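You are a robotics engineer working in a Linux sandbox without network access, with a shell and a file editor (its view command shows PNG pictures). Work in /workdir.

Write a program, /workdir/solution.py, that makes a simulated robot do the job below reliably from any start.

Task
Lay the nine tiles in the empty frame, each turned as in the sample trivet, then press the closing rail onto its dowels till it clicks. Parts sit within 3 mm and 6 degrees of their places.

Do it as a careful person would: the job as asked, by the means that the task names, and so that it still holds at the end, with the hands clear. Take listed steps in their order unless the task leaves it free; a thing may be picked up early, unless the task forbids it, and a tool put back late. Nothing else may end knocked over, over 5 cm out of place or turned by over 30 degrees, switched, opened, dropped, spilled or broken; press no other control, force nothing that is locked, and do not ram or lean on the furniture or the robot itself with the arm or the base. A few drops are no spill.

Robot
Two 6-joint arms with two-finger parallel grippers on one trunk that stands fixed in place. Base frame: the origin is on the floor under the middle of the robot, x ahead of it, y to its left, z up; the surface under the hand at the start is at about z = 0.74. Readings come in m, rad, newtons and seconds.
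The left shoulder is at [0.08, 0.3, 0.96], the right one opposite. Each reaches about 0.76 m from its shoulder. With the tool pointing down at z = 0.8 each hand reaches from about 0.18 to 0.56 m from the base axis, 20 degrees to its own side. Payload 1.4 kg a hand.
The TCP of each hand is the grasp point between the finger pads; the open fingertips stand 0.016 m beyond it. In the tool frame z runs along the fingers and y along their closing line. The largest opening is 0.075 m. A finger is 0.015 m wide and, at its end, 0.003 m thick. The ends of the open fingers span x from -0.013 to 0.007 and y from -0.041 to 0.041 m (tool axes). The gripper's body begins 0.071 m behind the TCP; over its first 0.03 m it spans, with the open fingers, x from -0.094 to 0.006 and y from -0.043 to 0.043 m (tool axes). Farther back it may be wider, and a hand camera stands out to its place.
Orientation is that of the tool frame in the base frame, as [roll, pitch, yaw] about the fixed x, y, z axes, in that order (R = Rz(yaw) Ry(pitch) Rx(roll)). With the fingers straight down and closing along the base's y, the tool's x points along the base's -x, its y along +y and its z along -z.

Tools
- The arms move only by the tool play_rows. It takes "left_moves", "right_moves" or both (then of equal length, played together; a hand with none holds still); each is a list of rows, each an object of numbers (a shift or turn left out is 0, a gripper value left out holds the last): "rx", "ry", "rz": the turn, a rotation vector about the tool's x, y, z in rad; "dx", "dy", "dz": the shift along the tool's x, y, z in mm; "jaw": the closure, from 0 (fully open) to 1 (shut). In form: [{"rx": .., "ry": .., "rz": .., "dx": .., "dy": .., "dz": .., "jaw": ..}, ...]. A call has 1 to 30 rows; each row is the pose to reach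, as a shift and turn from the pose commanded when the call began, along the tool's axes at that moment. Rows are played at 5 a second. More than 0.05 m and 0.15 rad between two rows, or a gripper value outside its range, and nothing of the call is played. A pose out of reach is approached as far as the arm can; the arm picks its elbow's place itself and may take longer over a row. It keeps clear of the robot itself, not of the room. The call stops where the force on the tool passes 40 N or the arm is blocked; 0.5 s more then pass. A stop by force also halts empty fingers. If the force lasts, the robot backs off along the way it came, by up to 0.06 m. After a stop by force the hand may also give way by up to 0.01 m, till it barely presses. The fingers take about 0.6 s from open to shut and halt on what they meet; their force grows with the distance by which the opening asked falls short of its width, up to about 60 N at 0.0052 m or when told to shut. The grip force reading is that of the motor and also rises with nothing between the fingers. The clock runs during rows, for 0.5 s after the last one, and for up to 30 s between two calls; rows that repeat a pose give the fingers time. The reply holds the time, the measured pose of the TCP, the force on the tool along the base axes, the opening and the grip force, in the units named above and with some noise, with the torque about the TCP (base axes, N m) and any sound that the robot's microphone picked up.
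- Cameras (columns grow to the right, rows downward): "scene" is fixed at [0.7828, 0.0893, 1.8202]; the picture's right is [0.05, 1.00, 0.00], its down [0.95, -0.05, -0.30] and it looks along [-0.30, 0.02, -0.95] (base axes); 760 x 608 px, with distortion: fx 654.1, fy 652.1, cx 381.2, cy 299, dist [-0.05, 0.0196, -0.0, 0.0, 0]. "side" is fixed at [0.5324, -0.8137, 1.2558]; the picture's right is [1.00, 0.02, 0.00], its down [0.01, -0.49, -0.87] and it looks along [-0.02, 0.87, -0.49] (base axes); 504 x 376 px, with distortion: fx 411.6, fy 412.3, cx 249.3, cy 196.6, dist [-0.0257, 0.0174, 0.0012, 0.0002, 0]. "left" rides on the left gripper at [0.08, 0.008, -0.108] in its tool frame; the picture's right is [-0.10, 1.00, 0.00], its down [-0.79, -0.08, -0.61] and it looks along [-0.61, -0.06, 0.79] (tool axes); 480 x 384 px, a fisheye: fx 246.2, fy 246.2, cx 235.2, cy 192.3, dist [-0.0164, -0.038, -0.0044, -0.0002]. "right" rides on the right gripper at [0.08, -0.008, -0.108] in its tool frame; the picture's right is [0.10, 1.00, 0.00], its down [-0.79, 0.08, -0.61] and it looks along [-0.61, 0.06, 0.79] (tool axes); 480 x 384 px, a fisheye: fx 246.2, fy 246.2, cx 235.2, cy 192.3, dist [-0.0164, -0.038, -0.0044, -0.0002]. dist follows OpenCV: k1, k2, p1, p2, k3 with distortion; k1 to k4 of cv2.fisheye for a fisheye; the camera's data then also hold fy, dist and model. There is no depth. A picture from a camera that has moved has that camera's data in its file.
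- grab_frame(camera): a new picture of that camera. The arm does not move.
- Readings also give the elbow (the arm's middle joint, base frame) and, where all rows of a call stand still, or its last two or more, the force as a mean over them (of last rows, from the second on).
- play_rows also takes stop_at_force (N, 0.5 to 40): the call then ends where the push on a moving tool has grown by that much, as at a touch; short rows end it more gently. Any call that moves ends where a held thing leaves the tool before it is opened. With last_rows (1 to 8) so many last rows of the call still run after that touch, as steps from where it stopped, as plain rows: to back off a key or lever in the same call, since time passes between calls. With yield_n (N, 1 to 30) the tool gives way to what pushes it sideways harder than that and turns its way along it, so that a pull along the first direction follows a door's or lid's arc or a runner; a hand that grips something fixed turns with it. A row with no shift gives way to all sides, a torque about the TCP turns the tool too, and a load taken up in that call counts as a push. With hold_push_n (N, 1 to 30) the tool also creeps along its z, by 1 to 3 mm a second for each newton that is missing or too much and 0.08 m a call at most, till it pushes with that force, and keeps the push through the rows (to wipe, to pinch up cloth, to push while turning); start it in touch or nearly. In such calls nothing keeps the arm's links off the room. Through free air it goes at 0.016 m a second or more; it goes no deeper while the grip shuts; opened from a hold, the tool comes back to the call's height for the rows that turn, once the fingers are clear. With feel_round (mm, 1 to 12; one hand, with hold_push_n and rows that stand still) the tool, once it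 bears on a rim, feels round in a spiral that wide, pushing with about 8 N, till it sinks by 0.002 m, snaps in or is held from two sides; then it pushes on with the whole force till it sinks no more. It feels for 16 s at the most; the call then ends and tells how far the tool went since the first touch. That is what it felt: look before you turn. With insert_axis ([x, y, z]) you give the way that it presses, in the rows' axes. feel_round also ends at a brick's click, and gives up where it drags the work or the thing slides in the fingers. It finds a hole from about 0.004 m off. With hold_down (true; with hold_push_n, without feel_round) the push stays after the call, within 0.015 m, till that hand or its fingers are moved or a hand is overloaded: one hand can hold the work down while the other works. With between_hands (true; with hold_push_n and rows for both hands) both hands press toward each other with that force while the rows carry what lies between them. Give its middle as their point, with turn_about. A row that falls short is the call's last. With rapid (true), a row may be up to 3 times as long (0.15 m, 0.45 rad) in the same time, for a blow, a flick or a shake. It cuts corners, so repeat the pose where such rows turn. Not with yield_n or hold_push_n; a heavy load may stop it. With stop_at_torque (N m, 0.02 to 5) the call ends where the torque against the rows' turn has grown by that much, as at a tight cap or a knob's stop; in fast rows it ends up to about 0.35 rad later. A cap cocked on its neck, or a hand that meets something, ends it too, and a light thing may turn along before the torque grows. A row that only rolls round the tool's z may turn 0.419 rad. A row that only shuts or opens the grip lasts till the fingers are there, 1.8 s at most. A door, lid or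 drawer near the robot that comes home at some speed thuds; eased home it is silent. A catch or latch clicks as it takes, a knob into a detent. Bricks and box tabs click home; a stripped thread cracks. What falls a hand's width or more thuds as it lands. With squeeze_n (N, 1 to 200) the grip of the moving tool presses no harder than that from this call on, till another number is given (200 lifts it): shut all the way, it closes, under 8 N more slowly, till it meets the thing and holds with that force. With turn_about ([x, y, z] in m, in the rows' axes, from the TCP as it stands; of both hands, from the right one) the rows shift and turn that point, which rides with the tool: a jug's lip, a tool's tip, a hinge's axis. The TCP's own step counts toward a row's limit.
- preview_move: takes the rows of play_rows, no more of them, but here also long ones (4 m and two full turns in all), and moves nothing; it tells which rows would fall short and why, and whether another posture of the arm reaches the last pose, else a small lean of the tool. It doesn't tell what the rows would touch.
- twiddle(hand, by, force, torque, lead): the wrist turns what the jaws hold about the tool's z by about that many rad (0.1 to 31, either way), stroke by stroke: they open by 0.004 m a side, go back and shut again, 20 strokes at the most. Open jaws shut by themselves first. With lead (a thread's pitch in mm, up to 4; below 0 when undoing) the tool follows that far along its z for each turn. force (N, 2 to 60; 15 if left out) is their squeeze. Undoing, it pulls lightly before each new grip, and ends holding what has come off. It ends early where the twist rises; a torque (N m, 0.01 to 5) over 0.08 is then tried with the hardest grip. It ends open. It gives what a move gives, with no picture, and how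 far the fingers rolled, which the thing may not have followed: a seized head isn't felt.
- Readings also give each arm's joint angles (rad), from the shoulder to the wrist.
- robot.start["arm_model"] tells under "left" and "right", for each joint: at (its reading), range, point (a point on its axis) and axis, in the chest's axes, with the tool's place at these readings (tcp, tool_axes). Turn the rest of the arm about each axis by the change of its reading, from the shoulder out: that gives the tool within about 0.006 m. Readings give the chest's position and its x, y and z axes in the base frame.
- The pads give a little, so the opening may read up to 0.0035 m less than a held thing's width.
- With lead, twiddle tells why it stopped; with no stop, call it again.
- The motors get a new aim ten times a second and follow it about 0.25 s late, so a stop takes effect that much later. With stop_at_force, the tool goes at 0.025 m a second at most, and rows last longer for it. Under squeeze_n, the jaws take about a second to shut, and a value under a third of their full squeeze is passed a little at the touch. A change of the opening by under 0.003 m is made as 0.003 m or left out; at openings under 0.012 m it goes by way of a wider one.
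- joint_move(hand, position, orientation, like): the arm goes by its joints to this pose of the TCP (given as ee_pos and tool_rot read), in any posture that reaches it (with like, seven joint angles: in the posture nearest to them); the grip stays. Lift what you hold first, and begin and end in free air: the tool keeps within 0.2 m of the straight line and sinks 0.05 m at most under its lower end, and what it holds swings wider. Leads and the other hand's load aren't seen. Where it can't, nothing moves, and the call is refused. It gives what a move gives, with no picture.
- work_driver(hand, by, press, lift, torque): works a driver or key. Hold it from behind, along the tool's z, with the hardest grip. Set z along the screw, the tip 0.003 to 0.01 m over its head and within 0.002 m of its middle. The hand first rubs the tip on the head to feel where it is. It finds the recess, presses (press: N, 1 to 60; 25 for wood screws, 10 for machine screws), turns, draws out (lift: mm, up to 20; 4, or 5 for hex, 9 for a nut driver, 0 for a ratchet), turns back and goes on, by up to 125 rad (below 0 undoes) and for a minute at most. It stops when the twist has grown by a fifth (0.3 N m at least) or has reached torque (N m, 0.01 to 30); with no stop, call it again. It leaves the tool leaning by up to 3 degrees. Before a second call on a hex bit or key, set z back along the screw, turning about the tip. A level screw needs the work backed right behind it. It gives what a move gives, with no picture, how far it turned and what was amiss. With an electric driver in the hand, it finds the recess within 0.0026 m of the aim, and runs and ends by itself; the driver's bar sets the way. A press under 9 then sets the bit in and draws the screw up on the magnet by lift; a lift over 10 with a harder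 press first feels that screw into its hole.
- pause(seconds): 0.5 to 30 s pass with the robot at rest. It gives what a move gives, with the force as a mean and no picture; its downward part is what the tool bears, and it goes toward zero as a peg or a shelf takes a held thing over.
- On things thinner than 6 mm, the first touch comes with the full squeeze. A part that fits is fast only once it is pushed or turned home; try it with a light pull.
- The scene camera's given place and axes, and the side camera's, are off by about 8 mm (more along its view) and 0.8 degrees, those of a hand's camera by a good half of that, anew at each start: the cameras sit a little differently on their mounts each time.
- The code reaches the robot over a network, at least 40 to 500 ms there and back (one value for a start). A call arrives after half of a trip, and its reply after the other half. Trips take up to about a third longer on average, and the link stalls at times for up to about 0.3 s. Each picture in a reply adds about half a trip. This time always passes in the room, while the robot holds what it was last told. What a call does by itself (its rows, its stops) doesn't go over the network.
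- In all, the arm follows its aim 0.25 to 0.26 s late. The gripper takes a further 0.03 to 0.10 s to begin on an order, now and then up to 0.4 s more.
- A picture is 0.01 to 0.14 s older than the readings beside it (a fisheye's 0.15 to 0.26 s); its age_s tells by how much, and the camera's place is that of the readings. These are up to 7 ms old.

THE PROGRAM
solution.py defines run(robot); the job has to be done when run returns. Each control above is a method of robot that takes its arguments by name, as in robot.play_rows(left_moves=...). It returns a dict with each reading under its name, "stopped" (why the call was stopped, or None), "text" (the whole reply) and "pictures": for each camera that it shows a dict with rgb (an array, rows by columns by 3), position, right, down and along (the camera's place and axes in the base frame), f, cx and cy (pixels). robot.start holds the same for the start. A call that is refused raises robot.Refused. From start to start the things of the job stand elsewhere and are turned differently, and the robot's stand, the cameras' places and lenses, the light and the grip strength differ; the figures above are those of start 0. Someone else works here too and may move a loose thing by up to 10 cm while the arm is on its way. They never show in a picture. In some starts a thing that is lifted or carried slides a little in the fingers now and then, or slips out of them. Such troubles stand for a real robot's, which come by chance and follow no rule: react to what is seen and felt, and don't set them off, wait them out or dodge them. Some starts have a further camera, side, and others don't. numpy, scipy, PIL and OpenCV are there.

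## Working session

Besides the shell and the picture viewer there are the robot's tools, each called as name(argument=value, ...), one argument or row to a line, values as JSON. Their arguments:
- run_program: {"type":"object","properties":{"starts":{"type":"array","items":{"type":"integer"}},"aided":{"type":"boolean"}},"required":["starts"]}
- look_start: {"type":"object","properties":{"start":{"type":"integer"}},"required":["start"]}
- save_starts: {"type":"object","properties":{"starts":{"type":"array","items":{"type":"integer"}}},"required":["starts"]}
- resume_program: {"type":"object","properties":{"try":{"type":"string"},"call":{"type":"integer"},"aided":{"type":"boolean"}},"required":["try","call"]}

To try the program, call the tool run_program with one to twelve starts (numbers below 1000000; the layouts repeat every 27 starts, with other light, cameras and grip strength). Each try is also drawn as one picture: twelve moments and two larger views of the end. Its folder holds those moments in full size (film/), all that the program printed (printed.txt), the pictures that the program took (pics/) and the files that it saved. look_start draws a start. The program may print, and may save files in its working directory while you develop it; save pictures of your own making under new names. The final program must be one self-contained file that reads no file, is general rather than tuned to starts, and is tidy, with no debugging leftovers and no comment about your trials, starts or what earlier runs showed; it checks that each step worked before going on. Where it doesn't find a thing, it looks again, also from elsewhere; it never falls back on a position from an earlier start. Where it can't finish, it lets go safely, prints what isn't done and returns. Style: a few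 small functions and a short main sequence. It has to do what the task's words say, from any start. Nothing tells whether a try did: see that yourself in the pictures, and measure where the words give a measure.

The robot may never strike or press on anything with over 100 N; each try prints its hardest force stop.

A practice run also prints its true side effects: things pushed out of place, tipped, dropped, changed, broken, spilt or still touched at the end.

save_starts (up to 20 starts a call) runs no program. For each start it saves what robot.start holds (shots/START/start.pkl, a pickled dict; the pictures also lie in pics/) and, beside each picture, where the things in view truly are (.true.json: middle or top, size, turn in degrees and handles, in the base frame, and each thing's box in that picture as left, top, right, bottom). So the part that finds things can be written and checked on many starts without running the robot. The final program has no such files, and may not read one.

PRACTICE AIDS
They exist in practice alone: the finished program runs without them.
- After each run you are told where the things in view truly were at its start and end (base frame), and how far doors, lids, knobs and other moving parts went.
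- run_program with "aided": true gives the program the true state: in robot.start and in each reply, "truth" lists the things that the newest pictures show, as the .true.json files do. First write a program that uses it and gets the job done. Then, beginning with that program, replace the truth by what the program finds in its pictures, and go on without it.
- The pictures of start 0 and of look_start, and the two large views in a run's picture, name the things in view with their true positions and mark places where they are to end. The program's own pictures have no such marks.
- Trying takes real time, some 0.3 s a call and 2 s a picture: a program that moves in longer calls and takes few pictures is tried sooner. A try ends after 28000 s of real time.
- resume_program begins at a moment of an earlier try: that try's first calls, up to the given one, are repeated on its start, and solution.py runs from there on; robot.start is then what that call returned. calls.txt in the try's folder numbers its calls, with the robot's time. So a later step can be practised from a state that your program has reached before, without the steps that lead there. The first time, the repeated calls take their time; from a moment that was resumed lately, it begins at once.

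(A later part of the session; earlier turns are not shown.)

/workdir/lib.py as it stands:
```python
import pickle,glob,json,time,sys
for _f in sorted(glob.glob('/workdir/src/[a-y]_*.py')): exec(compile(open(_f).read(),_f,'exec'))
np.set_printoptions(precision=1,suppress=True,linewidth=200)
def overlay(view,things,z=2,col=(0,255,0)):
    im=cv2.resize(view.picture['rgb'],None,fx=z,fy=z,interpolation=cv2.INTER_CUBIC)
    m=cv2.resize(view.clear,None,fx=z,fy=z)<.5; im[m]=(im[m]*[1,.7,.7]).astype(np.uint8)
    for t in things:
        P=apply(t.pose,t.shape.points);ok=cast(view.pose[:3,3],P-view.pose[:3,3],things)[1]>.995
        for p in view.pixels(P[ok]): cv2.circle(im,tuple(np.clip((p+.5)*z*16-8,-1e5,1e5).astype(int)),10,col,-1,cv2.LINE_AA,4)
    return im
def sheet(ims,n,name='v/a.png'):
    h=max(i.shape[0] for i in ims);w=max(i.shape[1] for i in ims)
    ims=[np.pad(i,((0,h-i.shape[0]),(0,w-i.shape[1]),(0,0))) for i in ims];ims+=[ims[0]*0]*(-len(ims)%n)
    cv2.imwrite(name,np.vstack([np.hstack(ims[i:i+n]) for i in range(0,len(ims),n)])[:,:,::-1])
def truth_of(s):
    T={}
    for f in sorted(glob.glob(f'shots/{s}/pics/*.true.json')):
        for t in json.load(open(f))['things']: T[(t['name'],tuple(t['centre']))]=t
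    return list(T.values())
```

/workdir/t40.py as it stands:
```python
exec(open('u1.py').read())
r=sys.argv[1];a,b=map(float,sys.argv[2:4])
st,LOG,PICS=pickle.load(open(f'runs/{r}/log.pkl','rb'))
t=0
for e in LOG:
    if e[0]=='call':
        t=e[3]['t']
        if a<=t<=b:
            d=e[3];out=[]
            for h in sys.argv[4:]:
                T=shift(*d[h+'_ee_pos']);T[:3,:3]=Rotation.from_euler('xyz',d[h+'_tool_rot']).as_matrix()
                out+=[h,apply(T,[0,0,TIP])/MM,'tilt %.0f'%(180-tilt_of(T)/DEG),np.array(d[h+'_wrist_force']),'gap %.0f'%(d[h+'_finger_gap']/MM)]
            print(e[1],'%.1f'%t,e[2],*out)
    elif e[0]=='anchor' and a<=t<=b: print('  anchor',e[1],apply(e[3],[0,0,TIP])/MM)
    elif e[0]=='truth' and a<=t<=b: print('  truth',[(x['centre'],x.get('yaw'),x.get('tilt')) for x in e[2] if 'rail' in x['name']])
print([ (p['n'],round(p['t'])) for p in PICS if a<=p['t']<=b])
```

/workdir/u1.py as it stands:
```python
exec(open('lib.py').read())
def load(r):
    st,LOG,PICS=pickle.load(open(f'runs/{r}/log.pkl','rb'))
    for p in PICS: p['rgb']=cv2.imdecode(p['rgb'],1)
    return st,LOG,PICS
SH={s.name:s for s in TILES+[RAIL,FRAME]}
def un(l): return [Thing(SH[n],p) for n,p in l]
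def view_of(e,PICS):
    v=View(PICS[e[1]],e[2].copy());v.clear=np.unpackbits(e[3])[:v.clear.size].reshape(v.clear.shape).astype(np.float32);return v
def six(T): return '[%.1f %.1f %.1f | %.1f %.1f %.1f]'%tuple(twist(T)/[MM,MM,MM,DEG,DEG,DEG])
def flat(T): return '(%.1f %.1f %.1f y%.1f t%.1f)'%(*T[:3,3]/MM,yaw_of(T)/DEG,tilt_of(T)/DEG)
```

```bash
cd /workdir; grep -H "Trying again\|Not done\|Stopping\|thud" runs/030_*/printed.txt | cut -c1-220; ls runs/030_start116
```

```text
runs/030_start108/printed.txt:Trying again: the left arm stopped: stopped in row 12 (left hand): the held thing left the tool; the commanded pose is now the measured one.
runs/030_start108/printed.txt:Trying again: the right arm stopped: stopped in row 6 (right hand): the held thing left the tool; the commanded pose is now the measured one.
runs/030_start110/printed.txt:Trying again: the right arm stopped: stopped in row 7 (right hand): the held thing left the tool; the commanded pose is now the measured one.
runs/030_start110/printed.txt:Trying again: the yellow tile does not lie where it was.
runs/030_start111/printed.txt:Trying again: the yellow tile does not lie where it was.
runs/030_start113/printed.txt:Trying again: the yellow tile does not lie where it was.
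runs/030_start113/printed.txt:Trying again: the fingers did not get down beside the yellow tile.
runs/030_start116/printed.txt:Trying again: the left arm stopped: stopped in row 6 (left hand): the held thing left the tool; the commanded pose is now the measured one.
runs/030_start116/printed.txt:Trying again: the right arm stopped: stopped in row 6 (right hand): the held thing left the tool; the commanded pose is now the measured one.
runs/030_start116/printed.txt:Trying again: the left arm stopped: stopped in row 5 (left hand): the held thing left the tool; the commanded pose is now the measured one.
runs/030_start117/printed.txt:Trying again: the blue tile does not lie where it was.
runs/030_start117/printed.txt:Trying again: the left arm stopped: stopped in row 12 (left hand): the held thing left the tool; the commanded pose is now the measured one.
runs/030_start117/printed.txt:Trying again: the right arm stopped: stopped in row 6 (right hand): the held thing left the tool; the commanded pose is now the measured one.
runs/030_start118/printed.txt:Trying again: the blue tile does not lie where it was.
calls.txt
film
film.png
log.pkl
pics
printed.txt
solution.py
states.pkl
```

View /workdir/runs/030_start116/film.png

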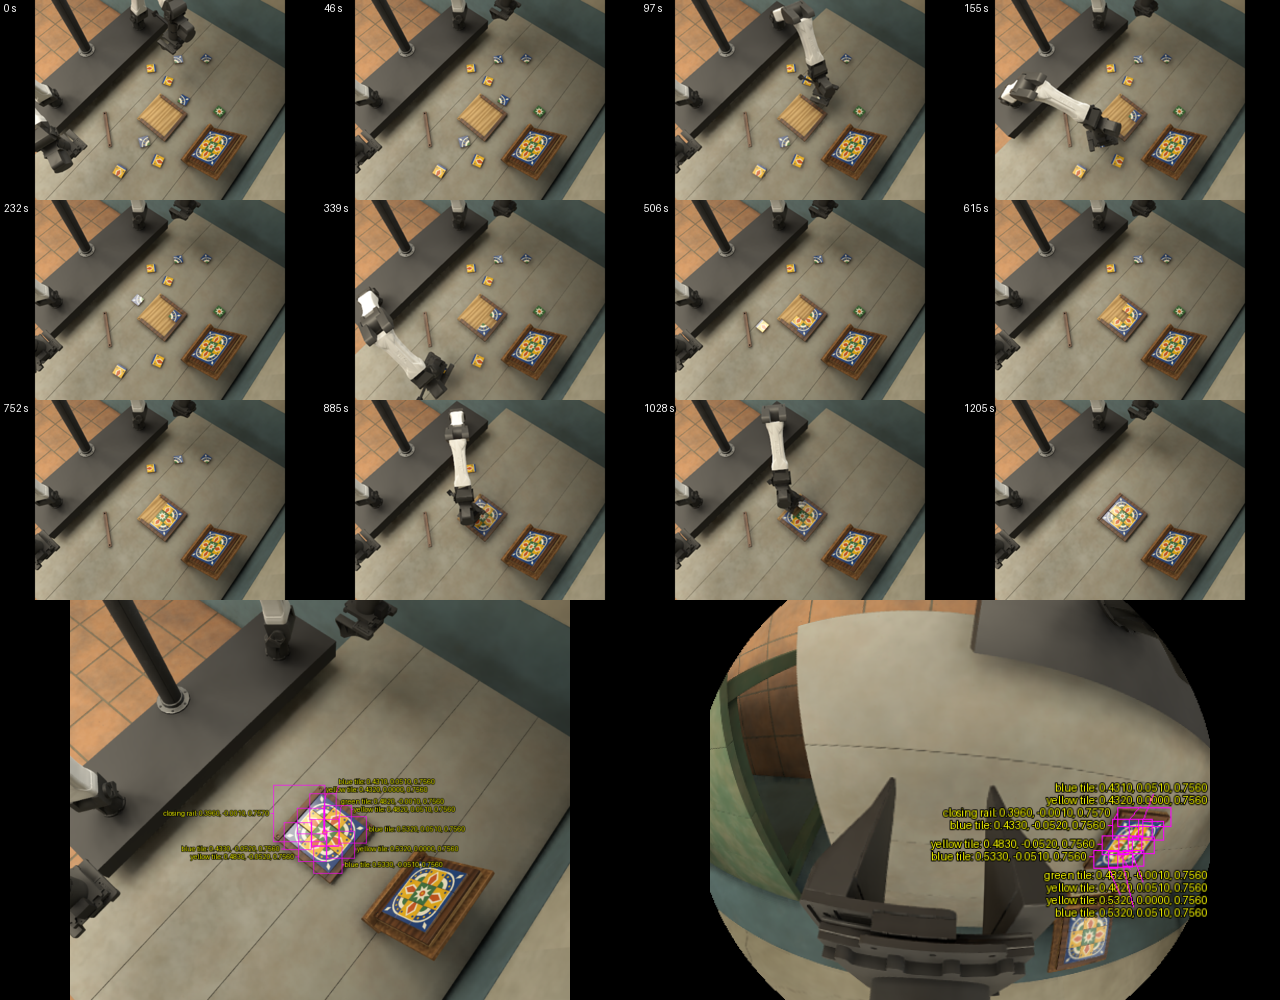

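```bash
cd /workdir && grep -n -B14 -A14 "did not get down" runs/030_start113/printed.txt | cut -c1-200; grep -n -B8 -A8 "does not lie where" runs/030_start113/printed.txt | cut -c1-200
```

```text
160-  337     p58 frame ag 0.93 [0.1 -0.3 0.1 | -0.0 -0.0 -0.2]
161-  337     p58 yellow tile ag 0.94 [0.6 1.5 -0.9 | 0.6 0.2 1.0]
162-  337    tile (50.0 0.3 11.0 y-89.7 t0.0) tips [22.2  3.5 10.5]
163-  338     p59 frame ag 0.95 [0.5 0.1 0.3 | 0.1 0.1 0.1]
164-  338     p59 yellow tile ag 0.91 [0.1 1.6 -0.9 | 0.7 0.5 0.0]
165-  338    tile (50.6 0.3 11.0 y-89.9 t0.0) tips [22.8  3.6 10.9]
166-  340     p60 frame ag 0.97 [0.5 2.2 0.3 | -0.0 -0.2 0.2]
167-  340     p60 yellow tile ag 0.92 [0.0 0.6 -0.5 | 0.7 -0.0 -0.0]
168-  340    tile (50.5 0.3 11.0 y-89.9 t0.0) tips [12.3 -0.9 53.4]
169-  340 STATE at call 185
170-  347 MAP frame (523.1 -102.2 750.0 y0.1 t0.0) missing [0, 0, 0, 0] call 187
171-  347 STEP lay_tile right yellow tile (675.7 -246.7 751.0 y-163.2 t0.0) lean 38 -> (0, -1) (-4.2 -42.5 11.0 y180.0 t0.0)
172-  361     p62 yellow tile ag 0.91 [-1.1 -1.8 -2.9 | 0.2 0.3 -0.1]
173-  362     p63 yellow tile ag 0.88 [0.0 0.2 0.4 | -0.1 -0.0 0.1]
174:Trying again: the fingers did not get down beside the yellow tile.
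175-  382 STATE at call 204
176-  391     p65 frame ag 0.93 [-2.5 -1.6 -0.2 | 0.3 0.1 0.3]
177-  391     p65 blue tile ag 0.91 [0.5 1.6 -1.0 | 0.5 -0.3 -0.1]
178-  391     p65 blue tile ag 0.88 [0.7 0.2 -0.4 | -0.1 -0.6 -0.1]
179-  391     p65 yellow tile ag 0.91 [0.1 0.9 -0.5 | 0.8 -0.1 -0.1]
180-  391    tile (50.7 -51.6 11.0 y-90.1 t0.0) (50.8 51.2 11.0 y-0.0 t0.0) (50.8 0.2 11.0 y-89.9 t0.0) tips [-126.2    2.9   56.9]
181-  391 MAP frame (523.1 -102.2 750.0 y0.1 t0.0) missing [0, 0, 0, 0] call 207
182-  391 STEP lay_tile right yellow tile (675.7 -246.7 751.0 y-163.3 t0.0) lean 38 -> (0, -1) (-4.2 -42.5 11.0 y180.0 t0.0)
183-  398     p66 yellow tile ag 0.90 [-3.1 -1.2 -0.6 | 0.2 0.4 -0.6]
184-  400     p67 yellow tile ag 0.86 [-0.7 -0.4 0.4 | -0.2 -0.1 0.3]
185-  407     p68 yellow tile ag 0.72 [-1.4 0.2 1.6 | 0.2 0.2 -0.1]
186-  407    grip (14.4 -0.2 -5.5 y-179.5 t142.2) gap 49.0 F 29.8
187-  411     p69 yellow tile ag 0.63 [-0.4 0.2 -0.2 | -0.2 -0.2 -0.1]
188-  411    grip (14.8 -0.4 -5.4 y180.0 t142.0) gap 49.0 F 29.7
109-  206     p39 frame ag 0.97 [0.9 1.7 1.1 | 0.2 0.2 0.3]
110-  206     p39 blue tile ag 0.92 [-0.2 0.3 0.0 | 0.0 -0.6 -0.1]
111-  206    tile (50.5 51.3 11.0 y0.1 t0.0) tips [ 8.1 49.5 52.5]
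112-  206 STATE at call 117
113-  214 MAP frame (523.1 -102.2 750.0 y0.1 t0.0) missing [0, 0, 0, 0] call 120
114-  214 STEP put_down right yellow tile (308.8 96.7 751.0 y-146.9 t0.0) lean 20 -> None (360.0 -200.0 751.0 y-89.9 t0.0)
115-  228     p41 yellow tile ag 0.96 [2.0 -1.7 -0.7 | -0.1 0.1 0.3]
116-  230     p42 yellow tile ag 0.00 NOT FOUND
117:Trying again: the yellow tile does not lie where it was.
118-  244 STATE at call 131
119-  254     p44 frame ag 0.95 [-0.9 -1.7 -2.1 | -0.2 0.0 0.2]
120-  254     p44 blue tile ag 0.90 [-0.1 -0.5 0.4 | 0.4 0.1 0.4]
121-  254     p44 blue tile ag 0.91 [-0.4 -0.3 0.4 | -0.2 -0.4 -0.5]
122-  254    tile (50.7 -51.4 11.0 y-90.0 t0.0) (50.8 51.1 11.0 y-0.2 t0.0) tips [-130.7    4.    62.5]
123-  254 MAP frame (523.2 -102.2 750.0 y0.1 t0.0) missing [0, 0, 0, 0] call 134
124-  254 STEP put_down right yellow tile (383.0 146.6 751.0 y-147.2 t0.0) lean 20 -> None (360.0 -200.0 751.0 y-89.9 t0.0)
125-  260     p45 yellow tile ag 0.94 [-0.1 -0.5 0.2 | -0.2 -0.1 -0.5]
```

```bash
cd /workdir && python3 t40.py 030_start113 360 402 right; cat > t51.py <<'EOF'
exec(open('u1.py').read())
st,LOG,PICS=pickle.load(open('runs/030_start113/log.pkl','rb'))
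for e in LOG:
    if e[0]=='call' and 360<=e[3]['t']<=404: print(e[1],e[3]['right_joint angles'])
print(st['arm_model']['right']['range'])
EOF
python3 t51.py
```

```text
189 360.7 play_rows right [ 675.5 -248.2  786. ] tilt 35 [-0.4 -0.1  1.7] gap 75
  anchor right [ 664.2 -255.   795.4]
191 362.5 play_rows right [ 674.9 -244.3  752.4] tilt 35 [-0.7 -0.9  0.7] gap 75
  anchor right [ 663.5 -250.8  761.5]
193 364.1 play_rows right [ 674.6 -242.   740.9] tilt 36 [ 0.6 -0.5  1. ] gap 75
194 365.3 play_rows right [ 675.3 -245.1  739.1] tilt 36 [ 3.  -0.5  1.1] gap 75
195 366.5 play_rows right [ 673.8 -245.3  739.4] tilt 35 [-3.  -0.8  0.8] gap 75
196 367.7 play_rows right [ 675.6 -244.3  741.3] tilt 35 [-4.  -1.2  1.3] gap 75
197 368.9 play_rows right [ 677.4 -244.3  742.5] tilt 36 [-0.6  0.2  0.7] gap 75
198 370.1 play_rows right [ 676.7 -244.5  741.4] tilt 36 [1.3 0.  0.9] gap 75
199 371.4 play_rows right [ 676.5 -245.6  741.3] tilt 36 [ 2.3  0.3 -0.7] gap 75
200 378.1 play_rows right [ 242.8 -425.6  951.7] tilt 2 [ 3.7 -0.7  0.5] gap 75
201 379.2 play_rows right [ 243.8 -425.2  951.7] tilt 2 [ 0.8 -0.1  0.2] gap 75
202 380.1 joint_move right [ 244.  -425.2  951.7] tilt 2 [-0.1  0.   1.1] gap 75
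203 381.3 play_rows right [ 244.  -425.2  951.7] tilt 2 [-0.1 -1.1  0. ] gap 75
204 382.1 joint_move right [ 244.  -425.2  951.7] tilt 2 [-0.4  0.   0.6] gap 75
206 391.0 play_rows right [ 406.3 -101.9  805.1] tilt 3 [ 0.9 -0.2  1.3] gap 75
  anchor right [396.9 -99.5 806.9]
208 398.1 play_rows right [ 670.3 -245.2  781.9] tilt 35 [ 0.6 -0.6  1. ] gap 75
  anchor right [ 659.2 -251.5  791.4]
210 400.0 play_rows right [ 673.7 -244.6  749.9] tilt 35 [-1.3 -0.4  1. ] gap 75
  anchor right [ 661.8 -251.4  759.1]
212 401.6 play_rows right [ 676.3 -245.8  739.1] tilt 35 [-5.2 -0.7  2. ] gap 75
[(62, 361), (63, 362), (64, 382), (65, 391), (66, 398), (67, 400)]
189 [0.052, 1.148, 0.0, 0.852, 0.538, 1.431, -0.136]
191 [0.059, 1.197, 0.0, 0.888, 0.452, 1.433, -0.136]
193 [0.063, 1.211, 0.0, 0.913, 0.41, 1.431, -0.134]
194 [0.061, 1.21, 0.0, 0.925, 0.393, 1.443, -0.134]
195 [0.059, 1.213, 0.0, 0.913, 0.412, 1.44, -0.134]
196 [0.063, 1.215, 0.0, 0.902, 0.417, 1.445, -0.134]
197 [0.061, 1.213, 0.0, 0.904, 0.408, 1.443, -0.129]
198 [0.061, 1.211, 0.0, 0.913, 0.401, 1.442, -0.138]
199 [0.059, 1.213, 0.0, 0.909, 0.407, 1.44, -0.136]
200 [-0.515, -0.002, 0.0, 1.883, 1.302, 1.567, -0.468]
201 [-0.511, 0.0, 0.0, 1.883, 1.302, 1.567, -0.466]
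202 [-0.511, 0.0, 0.0, 1.883, 1.302, 1.566, -0.468]
203 [-0.511, 0.0, 0.0, 1.883, 1.302, 1.567, -0.468]
204 [-0.511, 0.0, 0.0, 1.883, 1.302, 1.567, -0.468]
206 [0.483, 0.738, 0.0, 1.449, 0.937, 1.613, 0.524]
208 [0.059, 1.136, 0.0, 0.888, 0.525, 1.433, -0.14]
210 [0.059, 1.197, 0.0, 0.897, 0.449, 1.436, -0.136]
212 [0.056, 1.229, 0.0, 0.883, 0.428, 1.431, -0.134]
213 [0.059, 1.227, 0.0, 0.89, 0.431, 1.429, -0.136]
[[-2.58309, 3.01942], [-1.53589, 2.05949], [0.0, 0.0], [0.03491, 3.05433], [-1.53589, 1.53589], [0.03491, 3.10669], [-2.05949, 2.05949]]
```

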